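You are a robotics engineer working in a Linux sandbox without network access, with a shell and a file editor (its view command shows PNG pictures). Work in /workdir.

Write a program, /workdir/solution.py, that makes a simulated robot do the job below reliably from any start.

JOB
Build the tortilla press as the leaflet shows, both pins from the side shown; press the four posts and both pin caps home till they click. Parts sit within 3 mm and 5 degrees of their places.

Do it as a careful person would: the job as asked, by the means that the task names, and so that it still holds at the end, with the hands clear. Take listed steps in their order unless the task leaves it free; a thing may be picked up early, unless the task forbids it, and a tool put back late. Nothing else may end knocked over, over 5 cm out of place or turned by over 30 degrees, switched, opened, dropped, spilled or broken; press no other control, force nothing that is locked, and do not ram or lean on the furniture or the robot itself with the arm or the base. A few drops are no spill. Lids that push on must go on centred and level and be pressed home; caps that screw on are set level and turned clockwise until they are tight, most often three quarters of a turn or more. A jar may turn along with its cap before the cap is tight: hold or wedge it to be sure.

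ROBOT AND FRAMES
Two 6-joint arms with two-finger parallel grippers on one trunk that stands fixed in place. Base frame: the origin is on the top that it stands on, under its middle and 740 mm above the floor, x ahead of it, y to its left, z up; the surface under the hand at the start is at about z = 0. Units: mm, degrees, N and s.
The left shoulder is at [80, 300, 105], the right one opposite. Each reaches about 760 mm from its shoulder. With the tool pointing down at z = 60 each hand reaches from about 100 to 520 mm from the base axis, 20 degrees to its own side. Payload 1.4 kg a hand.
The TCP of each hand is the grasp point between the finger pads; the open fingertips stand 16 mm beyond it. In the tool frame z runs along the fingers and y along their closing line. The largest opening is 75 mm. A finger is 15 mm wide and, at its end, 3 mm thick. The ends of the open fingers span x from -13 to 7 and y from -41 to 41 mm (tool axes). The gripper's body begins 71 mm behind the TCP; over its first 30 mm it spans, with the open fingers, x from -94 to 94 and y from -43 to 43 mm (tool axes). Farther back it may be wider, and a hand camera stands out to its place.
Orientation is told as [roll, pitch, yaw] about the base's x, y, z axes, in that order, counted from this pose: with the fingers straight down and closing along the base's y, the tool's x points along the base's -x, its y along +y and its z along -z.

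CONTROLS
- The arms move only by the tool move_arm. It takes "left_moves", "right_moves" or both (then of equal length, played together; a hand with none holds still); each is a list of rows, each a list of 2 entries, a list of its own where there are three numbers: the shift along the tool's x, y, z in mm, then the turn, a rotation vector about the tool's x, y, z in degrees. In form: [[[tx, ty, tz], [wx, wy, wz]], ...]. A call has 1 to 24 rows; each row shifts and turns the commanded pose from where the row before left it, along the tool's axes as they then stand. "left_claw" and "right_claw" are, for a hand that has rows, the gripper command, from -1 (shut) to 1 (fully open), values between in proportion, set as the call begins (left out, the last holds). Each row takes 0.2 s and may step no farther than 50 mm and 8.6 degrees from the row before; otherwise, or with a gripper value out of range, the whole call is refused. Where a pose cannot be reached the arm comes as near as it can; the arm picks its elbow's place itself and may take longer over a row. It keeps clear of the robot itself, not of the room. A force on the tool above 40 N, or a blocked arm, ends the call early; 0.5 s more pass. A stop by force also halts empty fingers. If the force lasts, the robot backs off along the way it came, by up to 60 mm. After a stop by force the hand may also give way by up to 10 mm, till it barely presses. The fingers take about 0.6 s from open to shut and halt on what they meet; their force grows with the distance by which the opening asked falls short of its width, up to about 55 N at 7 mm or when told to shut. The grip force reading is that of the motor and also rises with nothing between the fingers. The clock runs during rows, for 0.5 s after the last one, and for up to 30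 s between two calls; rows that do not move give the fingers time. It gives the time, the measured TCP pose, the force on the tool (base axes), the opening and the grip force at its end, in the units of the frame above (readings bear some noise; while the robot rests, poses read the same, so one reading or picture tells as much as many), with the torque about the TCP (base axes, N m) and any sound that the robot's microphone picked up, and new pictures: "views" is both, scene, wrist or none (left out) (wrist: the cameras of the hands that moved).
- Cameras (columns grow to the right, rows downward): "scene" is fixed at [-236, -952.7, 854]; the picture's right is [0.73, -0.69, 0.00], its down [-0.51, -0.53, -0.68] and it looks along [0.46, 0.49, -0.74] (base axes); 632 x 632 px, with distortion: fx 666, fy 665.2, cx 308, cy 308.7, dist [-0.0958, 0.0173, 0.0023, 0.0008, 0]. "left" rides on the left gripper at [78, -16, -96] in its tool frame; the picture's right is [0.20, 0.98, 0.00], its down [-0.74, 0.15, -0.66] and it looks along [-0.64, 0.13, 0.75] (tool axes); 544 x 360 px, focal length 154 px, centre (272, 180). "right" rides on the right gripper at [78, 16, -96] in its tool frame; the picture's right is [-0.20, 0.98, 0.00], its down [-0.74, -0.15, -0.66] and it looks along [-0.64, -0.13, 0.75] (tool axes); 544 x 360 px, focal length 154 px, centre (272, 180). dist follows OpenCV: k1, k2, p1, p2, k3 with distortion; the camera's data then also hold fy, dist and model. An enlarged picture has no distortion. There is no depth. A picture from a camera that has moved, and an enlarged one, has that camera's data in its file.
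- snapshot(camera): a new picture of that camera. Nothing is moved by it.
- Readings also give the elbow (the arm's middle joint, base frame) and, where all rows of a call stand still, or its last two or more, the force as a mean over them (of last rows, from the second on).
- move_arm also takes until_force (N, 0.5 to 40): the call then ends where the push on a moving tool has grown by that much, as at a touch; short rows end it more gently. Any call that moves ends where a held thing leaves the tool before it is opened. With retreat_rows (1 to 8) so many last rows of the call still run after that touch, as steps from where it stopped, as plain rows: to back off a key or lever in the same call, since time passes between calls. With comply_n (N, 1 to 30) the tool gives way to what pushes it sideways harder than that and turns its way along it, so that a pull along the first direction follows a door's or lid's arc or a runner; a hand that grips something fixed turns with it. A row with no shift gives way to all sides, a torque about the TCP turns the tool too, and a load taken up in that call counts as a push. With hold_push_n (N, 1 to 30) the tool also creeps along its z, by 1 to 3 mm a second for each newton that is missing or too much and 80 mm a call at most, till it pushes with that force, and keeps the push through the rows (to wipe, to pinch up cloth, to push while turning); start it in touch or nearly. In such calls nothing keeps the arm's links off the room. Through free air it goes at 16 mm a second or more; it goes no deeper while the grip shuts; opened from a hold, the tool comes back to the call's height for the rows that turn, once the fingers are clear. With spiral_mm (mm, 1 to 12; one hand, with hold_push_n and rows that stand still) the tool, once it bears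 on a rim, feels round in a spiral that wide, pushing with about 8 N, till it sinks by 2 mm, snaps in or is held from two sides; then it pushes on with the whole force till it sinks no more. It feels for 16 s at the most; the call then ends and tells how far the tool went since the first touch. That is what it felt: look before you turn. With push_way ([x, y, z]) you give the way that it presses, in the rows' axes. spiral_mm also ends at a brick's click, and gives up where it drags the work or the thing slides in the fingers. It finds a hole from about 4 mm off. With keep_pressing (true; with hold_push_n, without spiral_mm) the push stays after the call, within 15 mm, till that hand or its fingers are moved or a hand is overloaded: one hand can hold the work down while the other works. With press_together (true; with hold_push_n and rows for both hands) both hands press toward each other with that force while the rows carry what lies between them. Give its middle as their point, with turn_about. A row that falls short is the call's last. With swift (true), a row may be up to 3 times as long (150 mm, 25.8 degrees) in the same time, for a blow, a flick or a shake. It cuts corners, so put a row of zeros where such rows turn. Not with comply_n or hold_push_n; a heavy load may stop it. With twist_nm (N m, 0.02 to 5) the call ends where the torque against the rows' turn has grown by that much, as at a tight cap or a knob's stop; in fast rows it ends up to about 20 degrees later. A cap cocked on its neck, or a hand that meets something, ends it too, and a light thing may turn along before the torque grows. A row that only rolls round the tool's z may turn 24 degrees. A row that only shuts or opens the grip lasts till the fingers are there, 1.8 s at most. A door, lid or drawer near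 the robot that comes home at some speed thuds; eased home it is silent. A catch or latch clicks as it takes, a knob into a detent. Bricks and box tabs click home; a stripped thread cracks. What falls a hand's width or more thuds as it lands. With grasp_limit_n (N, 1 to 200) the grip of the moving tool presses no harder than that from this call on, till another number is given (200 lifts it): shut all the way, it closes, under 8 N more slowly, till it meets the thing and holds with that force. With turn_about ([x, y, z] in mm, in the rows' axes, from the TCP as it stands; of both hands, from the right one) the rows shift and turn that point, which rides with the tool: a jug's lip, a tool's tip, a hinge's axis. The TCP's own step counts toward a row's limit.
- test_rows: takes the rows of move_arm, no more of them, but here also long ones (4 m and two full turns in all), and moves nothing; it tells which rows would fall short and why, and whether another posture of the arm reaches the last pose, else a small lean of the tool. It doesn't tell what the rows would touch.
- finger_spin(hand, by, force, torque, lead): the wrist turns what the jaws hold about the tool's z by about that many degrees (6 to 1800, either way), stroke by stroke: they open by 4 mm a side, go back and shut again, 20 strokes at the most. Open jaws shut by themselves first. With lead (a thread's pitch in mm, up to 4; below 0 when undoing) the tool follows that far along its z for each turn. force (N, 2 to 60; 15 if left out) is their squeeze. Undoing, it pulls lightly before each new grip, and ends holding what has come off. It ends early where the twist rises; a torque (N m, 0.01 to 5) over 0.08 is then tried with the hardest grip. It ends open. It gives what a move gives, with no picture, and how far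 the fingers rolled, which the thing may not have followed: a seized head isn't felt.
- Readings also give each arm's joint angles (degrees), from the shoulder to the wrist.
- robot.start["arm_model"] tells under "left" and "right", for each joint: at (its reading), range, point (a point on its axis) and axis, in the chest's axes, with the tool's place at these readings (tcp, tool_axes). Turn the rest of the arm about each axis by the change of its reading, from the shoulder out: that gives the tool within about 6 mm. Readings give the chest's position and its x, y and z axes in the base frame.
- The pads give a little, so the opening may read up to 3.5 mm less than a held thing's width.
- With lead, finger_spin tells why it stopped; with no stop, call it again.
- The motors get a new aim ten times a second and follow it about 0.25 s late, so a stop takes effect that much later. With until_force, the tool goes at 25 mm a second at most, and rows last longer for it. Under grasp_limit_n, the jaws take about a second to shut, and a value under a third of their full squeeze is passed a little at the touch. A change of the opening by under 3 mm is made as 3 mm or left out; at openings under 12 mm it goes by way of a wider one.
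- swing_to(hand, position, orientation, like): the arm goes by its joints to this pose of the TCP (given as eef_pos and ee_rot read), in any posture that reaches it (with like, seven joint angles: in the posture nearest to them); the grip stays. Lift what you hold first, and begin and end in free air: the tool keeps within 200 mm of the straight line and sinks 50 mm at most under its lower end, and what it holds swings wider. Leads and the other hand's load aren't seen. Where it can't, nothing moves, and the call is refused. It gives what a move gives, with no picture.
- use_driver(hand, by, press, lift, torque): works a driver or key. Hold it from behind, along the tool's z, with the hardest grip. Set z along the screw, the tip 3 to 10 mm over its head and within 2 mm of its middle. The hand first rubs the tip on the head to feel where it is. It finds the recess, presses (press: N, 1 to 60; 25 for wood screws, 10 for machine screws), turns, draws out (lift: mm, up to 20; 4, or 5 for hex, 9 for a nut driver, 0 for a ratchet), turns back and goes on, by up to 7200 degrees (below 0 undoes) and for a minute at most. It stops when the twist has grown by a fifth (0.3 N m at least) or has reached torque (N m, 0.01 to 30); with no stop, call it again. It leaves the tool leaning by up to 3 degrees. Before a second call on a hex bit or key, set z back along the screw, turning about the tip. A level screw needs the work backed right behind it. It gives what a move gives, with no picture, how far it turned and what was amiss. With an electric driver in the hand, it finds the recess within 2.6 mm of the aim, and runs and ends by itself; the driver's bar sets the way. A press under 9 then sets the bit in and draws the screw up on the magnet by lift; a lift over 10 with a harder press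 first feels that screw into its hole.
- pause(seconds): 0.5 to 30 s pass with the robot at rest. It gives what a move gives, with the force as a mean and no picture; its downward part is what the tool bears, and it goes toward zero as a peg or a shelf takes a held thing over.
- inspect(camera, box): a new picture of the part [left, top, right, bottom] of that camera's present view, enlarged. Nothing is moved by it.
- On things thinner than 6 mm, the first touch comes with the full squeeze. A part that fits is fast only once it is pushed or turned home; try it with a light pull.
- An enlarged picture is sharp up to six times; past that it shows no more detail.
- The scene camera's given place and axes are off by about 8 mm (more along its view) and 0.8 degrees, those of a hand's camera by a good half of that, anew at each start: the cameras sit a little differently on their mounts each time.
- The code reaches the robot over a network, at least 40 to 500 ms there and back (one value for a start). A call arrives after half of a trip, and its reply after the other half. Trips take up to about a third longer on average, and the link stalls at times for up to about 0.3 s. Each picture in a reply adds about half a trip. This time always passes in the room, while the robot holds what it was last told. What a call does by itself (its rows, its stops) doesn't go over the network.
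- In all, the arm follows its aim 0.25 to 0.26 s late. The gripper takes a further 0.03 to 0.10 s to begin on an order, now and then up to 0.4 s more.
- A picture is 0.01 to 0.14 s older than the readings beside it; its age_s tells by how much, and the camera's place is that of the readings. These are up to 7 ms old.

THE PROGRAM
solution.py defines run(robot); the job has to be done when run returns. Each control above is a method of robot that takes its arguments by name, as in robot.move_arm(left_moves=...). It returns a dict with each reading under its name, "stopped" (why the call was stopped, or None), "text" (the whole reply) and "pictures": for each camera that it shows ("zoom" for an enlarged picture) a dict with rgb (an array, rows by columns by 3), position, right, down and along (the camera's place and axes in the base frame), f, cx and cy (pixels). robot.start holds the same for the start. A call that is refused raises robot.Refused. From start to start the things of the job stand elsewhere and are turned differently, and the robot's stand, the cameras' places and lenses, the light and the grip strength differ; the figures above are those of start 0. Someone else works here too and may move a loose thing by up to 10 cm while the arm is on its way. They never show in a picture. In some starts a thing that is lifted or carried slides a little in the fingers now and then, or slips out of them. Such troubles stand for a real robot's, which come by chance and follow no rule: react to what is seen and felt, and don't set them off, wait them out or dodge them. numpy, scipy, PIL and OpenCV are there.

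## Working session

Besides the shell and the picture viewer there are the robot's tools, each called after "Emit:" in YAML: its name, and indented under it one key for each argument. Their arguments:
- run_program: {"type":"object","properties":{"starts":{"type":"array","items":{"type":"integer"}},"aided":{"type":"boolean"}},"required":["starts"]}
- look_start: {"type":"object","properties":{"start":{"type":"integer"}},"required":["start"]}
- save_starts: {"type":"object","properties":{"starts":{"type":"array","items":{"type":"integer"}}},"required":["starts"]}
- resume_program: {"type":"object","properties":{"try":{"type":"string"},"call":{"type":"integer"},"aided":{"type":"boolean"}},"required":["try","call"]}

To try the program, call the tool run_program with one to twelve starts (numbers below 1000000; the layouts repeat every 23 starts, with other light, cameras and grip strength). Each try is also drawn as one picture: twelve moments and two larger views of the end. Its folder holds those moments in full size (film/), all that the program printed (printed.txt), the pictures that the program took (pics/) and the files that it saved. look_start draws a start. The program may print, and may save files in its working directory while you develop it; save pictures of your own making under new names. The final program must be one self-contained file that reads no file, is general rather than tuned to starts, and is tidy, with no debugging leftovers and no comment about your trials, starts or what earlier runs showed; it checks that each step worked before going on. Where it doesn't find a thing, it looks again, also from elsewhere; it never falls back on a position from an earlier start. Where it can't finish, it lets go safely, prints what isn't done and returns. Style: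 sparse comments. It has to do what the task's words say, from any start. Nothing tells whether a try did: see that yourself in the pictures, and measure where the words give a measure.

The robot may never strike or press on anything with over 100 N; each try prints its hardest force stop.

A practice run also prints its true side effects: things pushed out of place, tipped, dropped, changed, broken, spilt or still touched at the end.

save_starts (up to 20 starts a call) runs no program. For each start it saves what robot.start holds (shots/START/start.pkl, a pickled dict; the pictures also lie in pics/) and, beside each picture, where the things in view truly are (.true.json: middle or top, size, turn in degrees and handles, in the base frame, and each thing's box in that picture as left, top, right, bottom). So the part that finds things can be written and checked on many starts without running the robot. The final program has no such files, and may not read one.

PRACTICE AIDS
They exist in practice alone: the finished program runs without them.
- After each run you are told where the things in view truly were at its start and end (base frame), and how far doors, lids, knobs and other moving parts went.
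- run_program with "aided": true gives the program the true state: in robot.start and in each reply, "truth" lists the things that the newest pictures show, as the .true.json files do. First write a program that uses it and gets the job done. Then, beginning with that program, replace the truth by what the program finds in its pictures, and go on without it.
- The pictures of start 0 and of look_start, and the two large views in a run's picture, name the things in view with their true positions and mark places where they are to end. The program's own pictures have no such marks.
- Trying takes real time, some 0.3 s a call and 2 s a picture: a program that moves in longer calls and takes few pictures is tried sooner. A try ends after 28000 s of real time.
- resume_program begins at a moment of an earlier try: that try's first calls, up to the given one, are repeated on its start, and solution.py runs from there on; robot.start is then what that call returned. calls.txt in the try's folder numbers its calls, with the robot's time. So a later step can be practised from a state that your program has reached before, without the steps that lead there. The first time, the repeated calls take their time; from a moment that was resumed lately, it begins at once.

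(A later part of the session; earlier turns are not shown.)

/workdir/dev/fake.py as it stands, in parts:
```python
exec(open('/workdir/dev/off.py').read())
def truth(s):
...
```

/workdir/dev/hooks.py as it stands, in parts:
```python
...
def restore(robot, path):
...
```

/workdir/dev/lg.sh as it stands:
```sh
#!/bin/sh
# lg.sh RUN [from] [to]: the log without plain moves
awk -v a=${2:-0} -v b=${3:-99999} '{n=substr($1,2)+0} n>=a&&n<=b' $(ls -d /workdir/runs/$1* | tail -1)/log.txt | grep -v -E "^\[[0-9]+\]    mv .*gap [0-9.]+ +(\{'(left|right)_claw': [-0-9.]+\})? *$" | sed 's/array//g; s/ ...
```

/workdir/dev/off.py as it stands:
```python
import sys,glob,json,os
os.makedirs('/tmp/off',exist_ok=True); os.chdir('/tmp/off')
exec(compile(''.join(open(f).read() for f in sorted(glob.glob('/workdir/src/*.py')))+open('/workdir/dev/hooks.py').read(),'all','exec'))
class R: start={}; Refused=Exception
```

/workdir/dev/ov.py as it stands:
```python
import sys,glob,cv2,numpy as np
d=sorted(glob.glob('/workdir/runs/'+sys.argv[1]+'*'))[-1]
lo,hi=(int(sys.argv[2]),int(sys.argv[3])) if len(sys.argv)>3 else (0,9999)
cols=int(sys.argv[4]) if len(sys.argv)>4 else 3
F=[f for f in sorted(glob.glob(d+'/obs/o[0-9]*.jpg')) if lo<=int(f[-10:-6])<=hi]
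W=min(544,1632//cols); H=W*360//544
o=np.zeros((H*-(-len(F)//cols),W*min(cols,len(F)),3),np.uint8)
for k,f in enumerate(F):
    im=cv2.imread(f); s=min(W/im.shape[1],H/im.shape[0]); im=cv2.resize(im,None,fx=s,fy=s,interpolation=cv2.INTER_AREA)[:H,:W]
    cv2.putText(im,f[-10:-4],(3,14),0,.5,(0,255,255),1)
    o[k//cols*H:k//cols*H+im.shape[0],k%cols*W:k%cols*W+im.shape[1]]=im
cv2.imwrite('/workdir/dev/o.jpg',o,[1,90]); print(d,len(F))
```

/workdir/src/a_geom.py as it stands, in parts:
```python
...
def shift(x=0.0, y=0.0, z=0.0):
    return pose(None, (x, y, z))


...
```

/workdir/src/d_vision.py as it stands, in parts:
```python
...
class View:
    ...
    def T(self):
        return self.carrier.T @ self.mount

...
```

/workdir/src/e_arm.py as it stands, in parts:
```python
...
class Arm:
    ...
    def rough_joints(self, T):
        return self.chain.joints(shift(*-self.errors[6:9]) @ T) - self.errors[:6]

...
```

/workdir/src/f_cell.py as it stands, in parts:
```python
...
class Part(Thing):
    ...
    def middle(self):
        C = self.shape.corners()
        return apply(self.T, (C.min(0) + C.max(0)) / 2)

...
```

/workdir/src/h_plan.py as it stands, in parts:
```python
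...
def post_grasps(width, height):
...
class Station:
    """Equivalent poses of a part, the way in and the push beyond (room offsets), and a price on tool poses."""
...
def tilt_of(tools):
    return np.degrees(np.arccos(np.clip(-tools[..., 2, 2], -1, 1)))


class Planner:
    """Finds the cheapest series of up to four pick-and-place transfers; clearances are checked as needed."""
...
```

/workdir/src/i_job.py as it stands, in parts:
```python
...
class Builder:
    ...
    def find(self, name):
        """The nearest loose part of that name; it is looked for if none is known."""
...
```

View /workdir/dev/o.jpg

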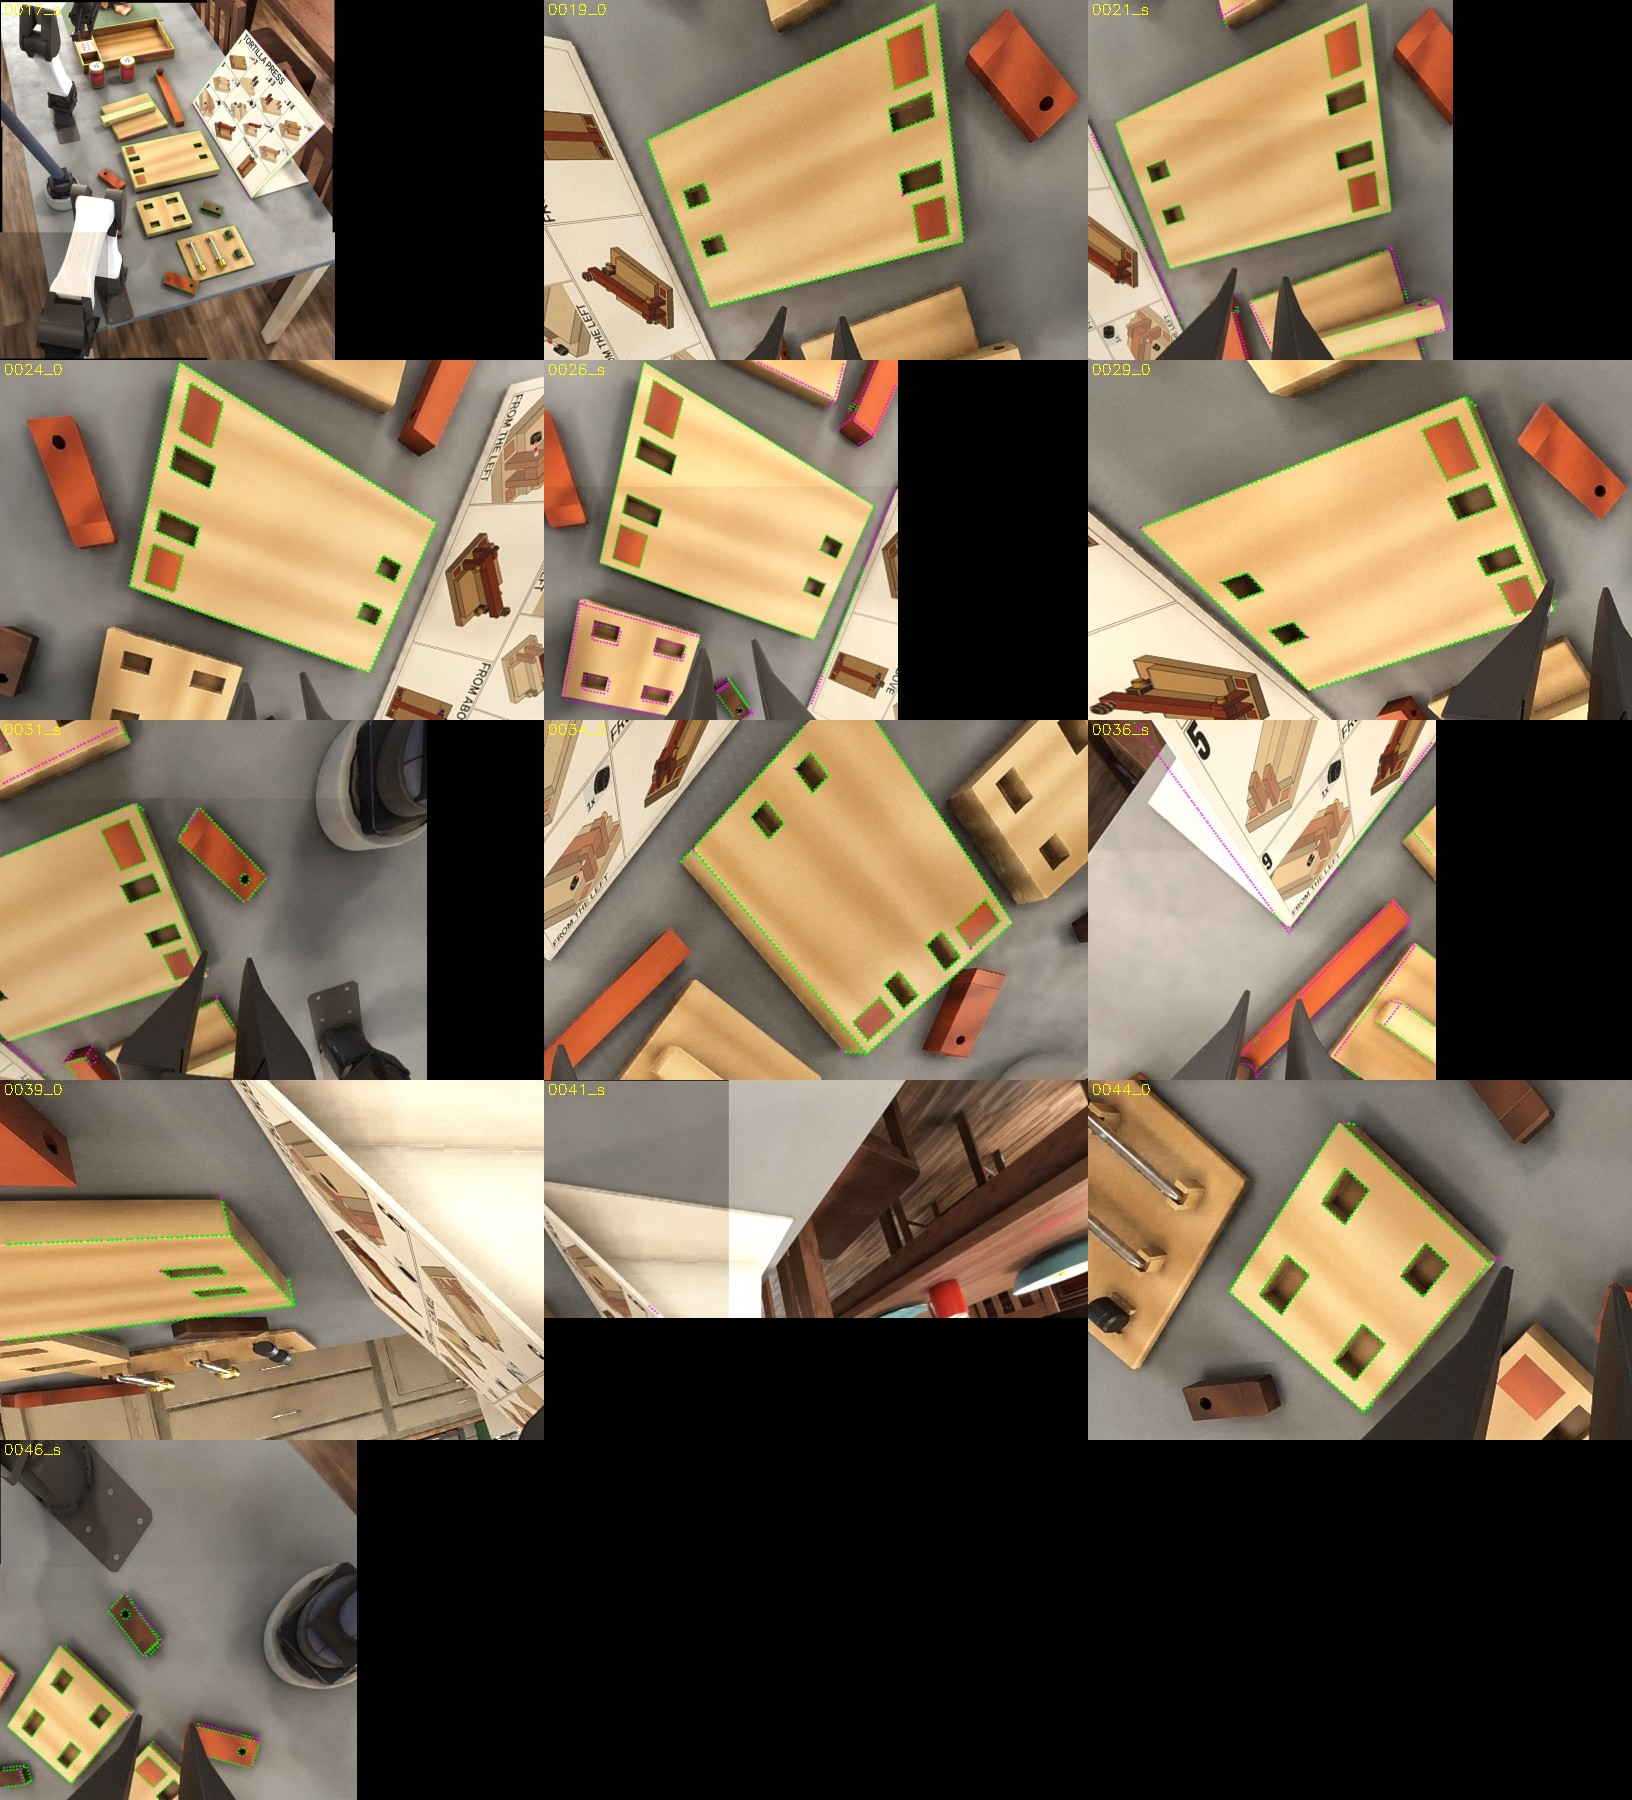

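```bash
cd /workdir; cat > dev/r45.py <<'E'
exec(open('/workdir/dev/off.py').read())
b,name,side=restore(R,'026_start45/cp_0184*')
cell=b.cell
post=b.find(name)
print(post.T.round(2),post.floor,post.parent)
print([ (t.name,t.middle().round()) for t in cell.things])
G=post_grasps(32,84)
src=Station([post.T])
p=Planner(cell,post,G,[src,src])
c=p.costs[0][0]
ok=np.flatnonzero(np.isfinite(c))
print(len(G),len(ok))
rows=[]
for k in ok:
    arm,g=cell.arms[k//len(G)],G[k%len(G)]
    tool=post.T@g.T
    states=[(w,g.opening) for w in (0*Z,40*Z,20*Z)]+[(0*Z,g.width)]
    room=np.min([cell.room(arm,shift(*w)@tool,gap,[post]) for w,gap in states],0)
    rows.append((min(room[:24].min(),room[24:].min()),arm.side,g.width,g.opening,tilt_of(tool).round(),room[:24].min().round(2),room[24:].min().round(2),room.argmin(),c[k].round(1),arm.rough_joints(tool).round(),tool[:3,3].round()))
for r in sorted(rows,key=lambda r:-r[0])[:25]: print(r[1:])
E
python3 dev/r45.py; python3 - <<'E'
import json,glob
for f in glob.glob('/workdir/shots/22/pics/*scene*.true.json'):
    for t in json.load(open(f)): print(t)
E
```

```text
[[   0.58   -0.16    0.8   195.03]
 [   0.76   -0.25   -0.61 -328.72]
 [   0.29    0.96   -0.02    8.91]
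 [   0.      0.      0.      1.  ]] None None
[('base', array([330.,  29.,  48.])), ('lid', array([267., 240.,  21.])), ('board', array([ 343., -300.,   10.])), ('rack', array([ 250., -147.,   10.])), ('crate', array([343., 611.,  20.])), ('leaflet', array([581.,  52., 133.])), ('lever', array([420., 295.,  25.])), ('tall post', array([ 228., -354.,    8.])), ('jar', array([205., 445.,  41.])), ('jar', array([315., 446.,  41.])), ('pin', array([ 289., -304.,   22.])), ('pin', array([ 344., -303.,   22.])), ('cap', array([ 397., -264.,   17.])), ('cap', array([ 397., -324.,   17.]))]
496 27
('right', 32, 39, np.float64(17.0), np.float64(-0.77), np.float64(0.56), np.int64(1), np.float64(0.1), array([-33., -13., 143.,  51.,  16.,   7.]), array([ 200., -337.,   21.]))
('right', 32, 39, np.float64(18.0), np.float64(-1.07), np.float64(-0.07), np.int64(9), np.float64(0.2), array([-33., -23., 148.,  48.,  16.,   9.]), array([ 199., -336.,   20.]))
('right', 32, 39, np.float64(19.0), np.float64(-1.11), np.float64(1.39), np.int64(1), np.float64(0.2), array([-33.,  -5., 138.,  55.,  17.,   5.]), array([ 201., -338.,   20.]))
('right', 32, 39, np.float64(23.0), np.float64(-1.38), np.float64(1.89), np.int64(1), np.float64(0.3), array([-33.,   4., 133.,  60.,  17.,   3.]), array([ 202., -338.,   20.]))
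('right', 32, 39, np.float64(17.0), np.float64(-1.38), np.float64(2.59), np.int64(1), np.float64(0.1), array([-34.,   2., 129.,  49.,  16.,   6.]), array([ 253., -377.,   19.]))
('right', 32, 39, np.float64(22.0), np.float64(-1.42), np.float64(-0.18), np.int64(9), np.float64(0.2), array([-33., -33., 153.,  45.,  15.,  12.]), array([ 198., -335.,   20.]))
('right', 32, 45, np.float64(17.0), np.float64(-1.51), np.float64(2.58), np.int64(1), np.float64(0.1), array([-34.,  -5., 136.,  50.,  16.,   6.]), array([ 226., -357.,   20.]))
('right', 32, 39, np.float64(18.0), np.float64(-1.68), np.float64(2.56), np.int64(9), np.float64(0.2), array([-34.,  -6., 136.,  43.,  16.,   8.]), array([ 252., -377.,   19.]))
('right', 32, 39, np.float64(19.0), np.float64(-1.72), np.float64(2.27), np.int64(1), np.float64(0.2), array([-34.,  10., 123.,  56.,  17.,   4.]), array([ 254., -378.,   19.]))
('right', 32, 45, np.float64(17.0), np.float64(-1.8), np.float64(2.59), np.int64(1), np.float64(0.1), array([-34.,   2., 130.,  49.,  16.,   6.]), array([ 251., -376.,   19.]))
('right', 32, 45, np.float64(18.0), np.float64(-1.81), np.float64(2.01), np.int64(9), np.float64(0.2), array([-34., -14., 142.,  44.,  16.,   9.]), array([ 225., -356.,   20.]))
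('right', 32, 45, np.float64(19.0), np.float64(-1.85), np.float64(2.1), np.int64(1), np.float64(0.2), array([-34.,   3., 131.,  55.,  17.,   4.]), array([ 227., -358.,   20.]))
('right', 32, 39, np.float64(23.0), np.float64(-1.99), np.float64(1.55), np.int64(1), np.float64(0.3), array([-34.,  17., 117.,  62.,  17.,   2.]), array([ 255., -379.,   19.]))
('right', 32, 39, np.float64(22.0), np.float64(-2.03), np.float64(2.48), np.int64(9), np.float64(0.2), array([-34., -13., 142.,  36.,  15.,  10.]), array([ 251., -376.,   19.]))
('right', 32, 45, np.float64(18.0), np.float64(-2.09), np.float64(2.55), np.int64(9), np.float64(0.2), array([-34.,  -6., 136.,  43.,  16.,   8.]), array([ 250., -375.,   19.]))
('right', 32, 45, np.float64(23.0), np.float64(-2.12), np.float64(1.41), np.int64(1), np.float64(0.3), array([-33.,  11., 125.,  61.,  17.,   2.]), array([ 228., -358.,   20.]))
('right', 32, 45, np.float64(19.0), np.float64(-2.13), np.float64(1.95), np.int64(1), np.float64(0.2), array([-34.,   9., 124.,  56.,  17.,   4.]), array([ 252., -376.,   19.]))
('right', 32, 45, np.float64(22.0), np.float64(-2.16), np.float64(1.47), np.int64(9), np.float64(0.2), array([-34., -23., 148.,  40.,  15.,  11.]), array([ 224., -355.,   20.]))
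('right', 32, 45, np.float64(29.0), np.float64(-2.33), np.float64(0.71), np.int64(1), np.float64(0.4), array([-33.,  18., 119.,  66.,  17.,   0.]), array([ 229., -359.,   19.]))
('right', 32, 45, np.float64(23.0), np.float64(-2.4), np.float64(1.26), np.int64(1), np.float64(0.3), array([-34.,  17., 117.,  62.,  17.,   2.]), array([ 253., -377.,   19.]))
('right', 32, 45, np.float64(22.0), np.float64(-2.45), np.float64(2.47), np.int64(9), np.float64(0.2), array([-34., -14., 143.,  37.,  15.,  11.]), array([ 249., -374.,   19.]))
('right', 32, 45, np.float64(27.0), np.float64(-2.45), np.float64(1.12), np.int64(9), np.float64(0.4), array([-33., -32., 154.,  35.,  13.,  14.]), array([ 223., -355.,   19.]))
('right', 32, 45, np.float64(29.0), np.float64(-2.61), np.float64(0.55), np.int64(1), np.float64(0.6), array([-33.,  24., 111.,  69.,  16.,  -0.]), array([ 254., -378.,   19.]))
('right', 32, 45, np.float64(33.0), np.float64(-2.66), np.float64(1.06), np.int64(9), np.float64(1.3), array([-31., -42., 159.,  32.,  11.,  17.]), array([ 223., -354.,   19.]))
('right', 32, 45, np.float64(27.0), np.float64(-2.73), np.float64(2.13), np.int64(9), np.float64(0.4), array([-33., -23., 149.,  31.,  14.,  13.]), array([ 248., -373.,   19.]))
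time_s
things
```

```bash
cd /workdir; python3 -c "
import cv2
im=cv2.imread('runs/026_start45/obs/o0017_s.jpg'); print(im.shape)
cv2.imwrite('dev/o.jpg',cv2.resize(im[1050:1650,650:1400],None,fx=1.5,fy=1.5))"; cat dev/fake.py; cat dev/fk.sh
```

```text
(1813, 1686, 3)
exec(open('/workdir/dev/off.py').read())
def truth(s):
    T=[];seen=set()
    for c in ['scene','left','right']:
        for t in json.load(open(f'/workdir/shots/{s}/pics/000_{c}.true.json'))['things']:
            k=(t['name'],tuple(t['centre']))
            if k not in seen: seen.add(k); T.append(t)
    N={t['name']:t for t in T}
    if 'tortilla press leaflet' not in N: T.append(dict(name='tortilla press leaflet',centre=[602,N['press base']['centre'][1]-30,0],yaw=-90))
    if 'pin board' not in N:
        p=max([t for t in T if t['name']=='hinge pin'],key=lambda t:t['centre'][0]); T.append(dict(name='pin board',centre=[p['centre'][0]-.5,p['centre'][1]+4,0],yaw=p['yaw']-90))
    return T
class Fake:
    Refused=Exception
    def __init__(s,n):
        s.start=pickle.load(open(f'/workdir/shots/{n}/start.pkl','rb')); s.r=dict(s.start); s.r.update(text='heard: snap',stopped=None); s.n=0
        s.T={h:pose(Rotation.from_euler('xyz',s.r[h+'_ee_rot'],degrees=True).as_matrix()@DOWN,s.r[h+'_eef_pos']) for h in ('left','right')}
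    def move_arm(s,**k):
        s.n+=1
        for h in s.T:
            for t,w in k.get(h+'_moves',[]):
                assert np.linalg.norm(t)<=50 and np.linalg.norm(w)<=8.6,(t,w)
                s.T[h]=s.T[h]@pose(rot(w),t)
            if h+'_claw' in k: s.r[h+'_finger_gap']=max(37.5*(k[h+'_claw']+1),17.5*bool(s.cell.arms[h=='right'].held or 20<s.r[h+'_finger_gap']<50))
            s.r[h+'_eef_pos']=s.T[h][:3,3].tolist(); s.r[h+'_ee_rot']=Rotation.from_matrix(s.T[h][:3,:3]@DOWN).as_euler('xyz',degrees=True).tolist()
        return dict(s.r)
def world(s):
    cell=Cell(Fake(s)); cell.robot.cell=cell; from_truth(cell,truth(s)); return cell
Cell.observe=lambda *a,**k: None
Cell.witness=lambda *a,**k: None
Builder.check_grip=lambda *a: None
solve=Planner.solve; PLANS=[]
def solve2(self):
    r=solve(self); PLANS.append((self.total,r)); return r
Planner.solve=solve2
def short(s):
    a,b=s.source[1]@s.grasp.T,s.target[1]@s.grasp.T
    return f"{s.arm.side[0]}{tilt_of(a)*np.sign(a[2,0]+1e-6):.0f}>{tilt_of(b)*np.sign(b[2,0]+1e-6):.0f}"
Builder.holds=staticmethod(lambda arm: True)
if __name__=='__main__':
  for s in map(int,sys.argv[1:]):
    cell=world(s); b=Builder(cell); b.base=cell.named('base')[0]; b.survey.run=lambda *a: None; out=[]; t0=time.time(); S={}
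    cell.keep_in_sight(apply(b.base.T, [(x, y, 50) for x in range(-130, 131, 20) for y in range(-100, 101, 25)]))
    def ideal(name,seat):
        for t in cell.arms: t.held=None
        p=b.find(name); p.T=b.base.T@seat; p.built=True; p.parent=b.base; p.floor=None
        if name=='pin': b.pins[seat[0,3]]=p
    for n,(w,h,x) in POSTS.items():
        for side,p in zip((1,-1),cell.named(n)): cell.things.remove(p); b.base.shape=b.base.shape.joined(p.shape,shift(x,side*POST_Y,12))
    for name,bar in BARS.items():
      for n,f,i in [(name,b.lay,bar.seat),('pin',b.fit_pin,shift(bar.x,-55,bar.z)),('cap',b.fit_cap,shift(bar.x,41.7,bar.z)),('rev',b.review,None)]:
        PLANS.clear(); e=''
        try: f(name)
        except Missing: e='(unseen)'; b.pins.setdefault(bar.x,Part('pin',KINDS['pin'].shape,b.base.T@shift(bar.x,-55,bar.z),b.base))
        except IndexError: e='(unseen)'
        except Trouble as x:
            e='!!'+str(x)+'@'+','.join(str(fr.name) for fr in traceback.extract_tb(x.__traceback__)[-3:])
            if i is not None: ideal(n,i)
        B=PLANS.pop(0) if n=='cap' and PLANS else None
        if n!='rev' or e: out.append(n+' '+(f'{PLANS[0][0]:.0f} '+','.join(map(short,PLANS[0][1])) if PLANS else '')+(' b'+short(B[1][0]).split('>')[0] if n=='cap' and not e else '')+e)
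    print(s,b.base.T[:2,3].round(),[int(q[0]) for q in cell.rests.values()],f'{time.time()-t0:.0f}s',' | '.join(out),flush=True)
#!/bin/sh
cd /workdir; (python3 dev/${F:-fake}.py 0 1 2 3 4 5 6 7 8 9 10 > /tmp/a.txt 2>&1 & python3 dev/${F:-fake}.py 11 12 13 14 15 16 17 18 19 20 21 22 > /tmp/b.txt 2>&1; wait); cat /tmp/a.txt /tmp/b.txt | sed 's/no hand can bring the [a-z ]* to its place@fetch,solve2,solve/NOPLAN/g'
```

View /workdir/dev/o.jpg

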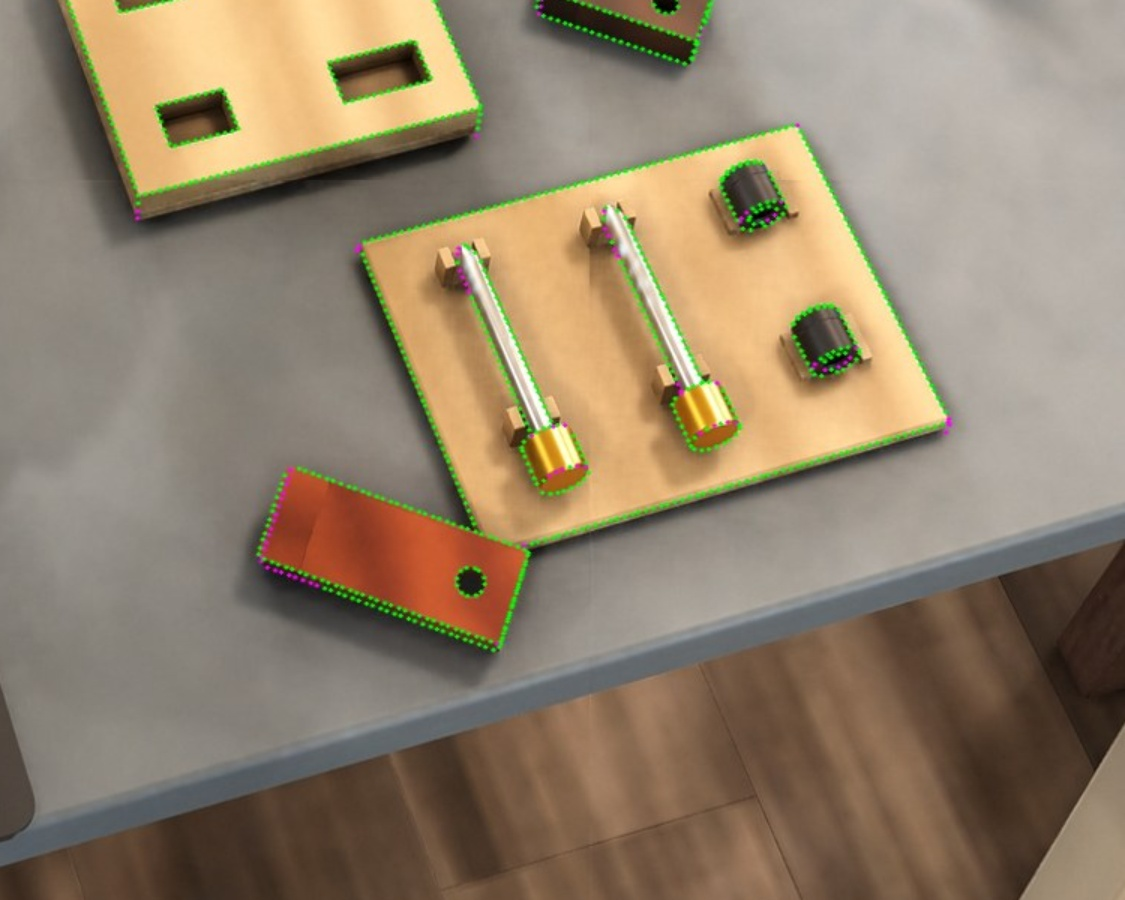

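```bash
cd /workdir; for d in runs/02[456]*; do echo $d $(tail -1 $d/log.txt) pics $(ls $d/pics/*.png | wc -l) $(tail -1 $d/calls.txt | cut -c1-40); done; df -h /workdir | tail -1; du -sh runs; sh dev/lg.sh 026_start23 0 9999 170 | grep -n -E "checkpoint|TROUBLE"
```

```text
runs/024_start37 pics 8 11 21.2 s move_arm
runs/024_start38 pics 8 11 23.1 s move_arm
runs/024_start39 pics 8 11 17.3 s move_arm
runs/025_start48 [211] END 853s cpu 60s MB 548 pics 64 211 344.6 s inspect
runs/025_start49 [590] END 2810s cpu 111s MB 489 pics 210 590 1055.2 s move_arm
runs/025_start59 [557] END 2421s cpu 111s MB 343 pics 212 557 895.0 s move_arm
runs/025_start61 [604] END 3168s cpu 110s MB 345 pics 215 604 1042.1 s move_arm
runs/026_start23 [655] END 3178s cpu 174s MB 556 pics 283 655 1102.0 s move_arm
runs/026_start24 [579] END 3187s cpu 194s MB 388 pics 262 579 1267.8 s move_arm
runs/026_start29 [456] END 1887s cpu 105s MB 807 pics 228 456 796.6 s move_arm
runs/026_start44 [590] END 2889s cpu 167s MB 518 pics 225 590 1046.7 s move_arm
runs/026_start45 [285] END 935s cpu 81s MB 515 pics 158 285 365.2 s inspect
/dev/vda        252G  3.6G   78G   5% /
2.2G	runs
32:[32] checkpoint fit_post
54:[83] checkpoint fit_post
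73:[131] checkpoint fit_post
76:[133] TROUBLE the tall post has moved ['attempt:2166', 'g:2364', 'fit_post:1882', 'fetch:1867', 'pick:1783']
78:[144] checkpoint fit_post
97:[184] checkpoint fit_post
114:[220] checkpoint lay
130:[250] checkpoint fit_pin
166:[314] TROUBLE the pin is not seen where it was expected ['attempt:2166', 'g:2364', 'fit_pin:2084', 'look:2064', 'observe2:2250', 'observe:981']
169:[331] checkpoint fit_pin
170:[331] checkpoint review
172:[334] checkpoint lay
176:[336] TROUBLE the pin is not seen where it was expected ['attempt:2166', 'g:2364', 'fit_pin:2055', 'fetch:1867', 'pick:1780', 'observe2:2250', 'observe:981']
179:[347] checkpoint fit_pin
180:[347] checkpoint review
182:[350] checkpoint lay
187:[354] TROUBLE the pin is not seen where it was expected ['attempt:2166', 'g:2364', 'fit_pin:2055', 'fetch:1867', 'pick:1780', 'observe2:2250', 'observe:981']
190:[365] checkpoint fit_pin
191:[365] checkpoint review
193:[368] checkpoint lay
209:[397] TROUBLE the pin is not seen where it was expected ['attempt:2166', 'g:2364', 'fit_pin:2084', 'look:2064', 'observe2:2250', 'observe:981']
212:[414] checkpoint fit_pin
213:[414] checkpoint review
215:[417] checkpoint lay
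236:[453] checkpoint fit_cap
263:[505] checkpoint review
265:[511] checkpoint lay
267:[511] checkpoint lay
284:[541] checkpoint fit_pin
303:[576] TROUBLE the pin does not go through ['attempt:2166', 'g:2364', 'fit_pin:2088']
358:[655] checkpoint fit_pin
359:[655] checkpoint review
```

```bash
cd /workdir; sh dev/lg.sh 026_start23 250 316 190;  grep -h -i "stopped\|force above\|too high" runs/026_start44/log.txt | cut -c1-300 | head
```

```text
[250] obs rw ['0.85 lid'] base: [ 0.8 0.1 -0.2 0. -0.1 -0. ] lid: [ 0.8 0.3 -2.4 -0.3 -0.5 0.1]
[250] lay lid [0.1 0.5 0.7] [-0.1 -0.3]
[250] checkpoint fit_pin
[250] plan pin 14.4 0.0s | r w18/29 tilt -16>-7 to [ 392. -419. 68.]
[252] obs r ['0.72 pin', '0.83 pin'] board: [-0.2 -0.3 0.5 -0.6 0.1 -0.2] pin: [-0.4 -2.7 1.1 -0.3 0.2 0.9]
[259] obs rw ['0.89 pin'] base: [ 1. 1.5 -0.4 0. 0. 0.4] pin: [-0.1 0.9 2.1 -0.5 0.1 -0.8]
[259] pin [ -0.6 -93.5 39.6] [ 1. -93.5 39.6] [ 0.7 -0.7 1.6] [ 292.17 -364.41]
[263] obs rw ['0.74 pin', '0.86 pin'] base: [ 0.3 0.8 0.2 -0. 0. -0.2] pin: [ 0.4 -2.7 -2.4 -11.4 -0.3 2.4]
[263] pin [ 0.5 -85.1 -4.3] [ -1.5 -86.7 -20.8] [ 1.5 -1.4 -0.9] [ 292.48 -363.57]
[266] obs rw ['0.85 pin'] base: [ 0. -0. 0. -0.2 0.2 0.2] pin: [ 0. -0.1 0.5 3.2 -0.1 -0.6]
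[266] pin [ -0.9 -82.8 -0.1] [ -0.6 -82.9 4.3] [ 2.6 -3.6 -0.5] [ 292.7 -363.32]
[269] obs rw ['0.87 pin'] base: [ 0.7 -0.5 -0.2 -0.1 -0. -0.1] pin: [-0. 0.4 0. -3.2 0.1 0.6]
[269] pin [ 0.7 -78.4 0.3] [ 0.4 -78.5 -3.1] [ 4.7 -3.7 0.4] [ 293.16 -363.39]
[272] obs rw ['0.86 pin'] base: [-0.2 0.8 0.1 -0. 0.1 0. ] pin: [ 0.1 -0.1 0.4 3.1 -0.1 -0.5]
[272] pin [ -0.7 -83.4 0.6] [ -0.4 -83.4 3.9] [ 4.1 -2.4 0.2] [ 293.2 -362.81]
[275] obs rw ['0.84 pin'] base: [-0.5 -0.4 -0.2 -0.1 0.1 0. ] pin: [ 0. 0. 0.1 0.3 -0. -0. ]
[275] pin [ 1.4 -78.7 0.9] [ 0.9 -78.8 2.4] [ 3.9 -3.3 0.2] [ 293.05 -362.95]
[278] obs rw ['0.81 pin'] base: [-0.1 -0. -0.2 -0.1 -0. 0.1] pin: [-0. -0.1 -0.2 0.2 0. 0. ]
[278] pin [ 0.1 -80.5 -0.5] [ 0.5 -80.5 -0.2] [ 4. -3.3 0.4] [ 292.98 -362.79]
[281] obs rw ['0.85 pin'] base: [-0.7 1.8 -0.2 -0. -0.1 -0.1] pin: [-0.1 0.3 0.4 1. 0. 0.5]
[281] pin [ 2.4 -78.3 -0.8] [ 1.4 -78.3 -2.6] [ 3.2 -6.2 1. ] [ 292.11 -360.91]
[285] obs rw ['0.83 pin'] base: [-0.5 0.2 -0. 0.1 0. 0.3] pin: [-0.3 0.7 0.9 0.4 0. 0.3]
[285] pin [ 1.1 -77.7 -1.1] [ 1.6 -77.8 -6. ] [ 0.9 -4.6 -0.7] [ 291.69 -360.78]
[289] obs rw ['0.83 pin'] base: [ 0.1 -0.4 -0.2 -0. 0. 0.2] pin: [ 0.1 0.9 0.8 0.2 -0. 0.1]
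[289] pin [ 0.9 -76.7 -0.1] [ 2. -76.8 -5. ] [-2.5 -1.7 -1.5] [ 291.76 -361.05]
[293] obs rw ['0.85 pin'] base: [ 0.9 -1.7 -0.4 -0.1 0.1 -0.2] pin: [-0.1 -1.4 -1.1 2.5 -0. 0.8]
[293] pin [ -0.1 -69. -0.8] [ -1. -69.1 0.6] [-1.5 0.6 -1.5] [ 292.66 -362.21]
[296] obs rw ['0.83 pin'] base: [ 0.1 0.5 -0.2 -0.1 0. 0. ] pin: [-0.2 0.1 0.5 -0.8 0.1 0.3]
[296] pin [ 0.8 -53.3 0.6] [ 0.3 -53.4 -0.7] [ 2.7 -3.8 2.1] [ 292.76 -361.25]
[299] obs rw ['0.50 pin', '0.78 pin'] base: [-0.3 -0.1 0.1 -0. -0.1 0.1] pin: [-0.4 -0.1 -0.1 0.9 0. 0.5]
[299] pin [ 1.3 -40.6 1. ] [ 1. -40.6 1. ] [ 4.4 -3.9 1.8] [ 292.31 -361.1 ]
[302] obs rw ['0.38 pin', '0.41 pin', '0.78 pin'] base: [-0.2 0.5 -0.3 0.1 0.1 -0.1] pin: [-0.6 -0.9 -0.6 5.8 -0.1 1.3]
[302] pin [ 3.1 -29.9 -0.3] [ 0.5 -30.2 5.4] [ 0.1 -4. 3.1] [ 292.4 -360.8]
[306] obs rw ['0.78 pin'] base: [-0.9 -0.1 -0.2 0. 0. 0.1] pin: [-0.2 0.3 0.8 2. -0.2 0.5]
[306] pin [ 3.5 -27.5 2.5] [ 3.4 -27.5 2.5] [ 2.6 -5.5 3.3] [ 291.93 -361.03]
[310] obs rw ['0.26 pin', '0.69 pin', '0.76 pin'] base: [ 0.2 -1.7 -0.1 -0.3 0.1 -0. ] pin: [ 0.9 -2. 0.5 30. -2.1 -6.2]
[310] pin [ 4.2 -24.3 1.6] [ 6.7 -35.8 44. ] [-0.9 -0.1 0. ] [ 292.23 -361.75]
[313] obs rw ['0.15 pin', '0.44 pin', '0.22 pin'] base: [ 0. 0.1 0. 0.1 -0. 0. ] pin: [ 0. -0. -0. -0. -0. 0.]
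[314] TROUBLE the pin is not seen where it was expected ['attempt:2166', 'g:2364', 'fit_pin:2084', 'look:2064', 'observe2:2250', 'observe:981']
[367]    mv l 16 t 668.1 [249.2, 304.7, 80.8] F [-1.9, -0.4, -0.8] gap 0.0  stopped in row 16 (left hand): the held thing left the tool; the commanded pose is now the measured one ['stopped in row 16 (left hand): the held thing left the tool; the commanded pose is now the measured one']
[369]    mv l 7 t 670.9 [245.2, 305.7, 57.0] F [3.8, -2.0, 14.7] gap 0.0  stopped in row 3 (left hand): the force on the tool passed its limit at 48 N (the readings are from after the stop); the commanded pose is now the measured one ['stops so far: 1, the hardest at 48 N', 'stopped in row 3 (left h
```

```bash
cd /workdir; python3 dev/ov.py 026_start23 250 300 4
```

```text
/workdir/runs/026_start23 29
```

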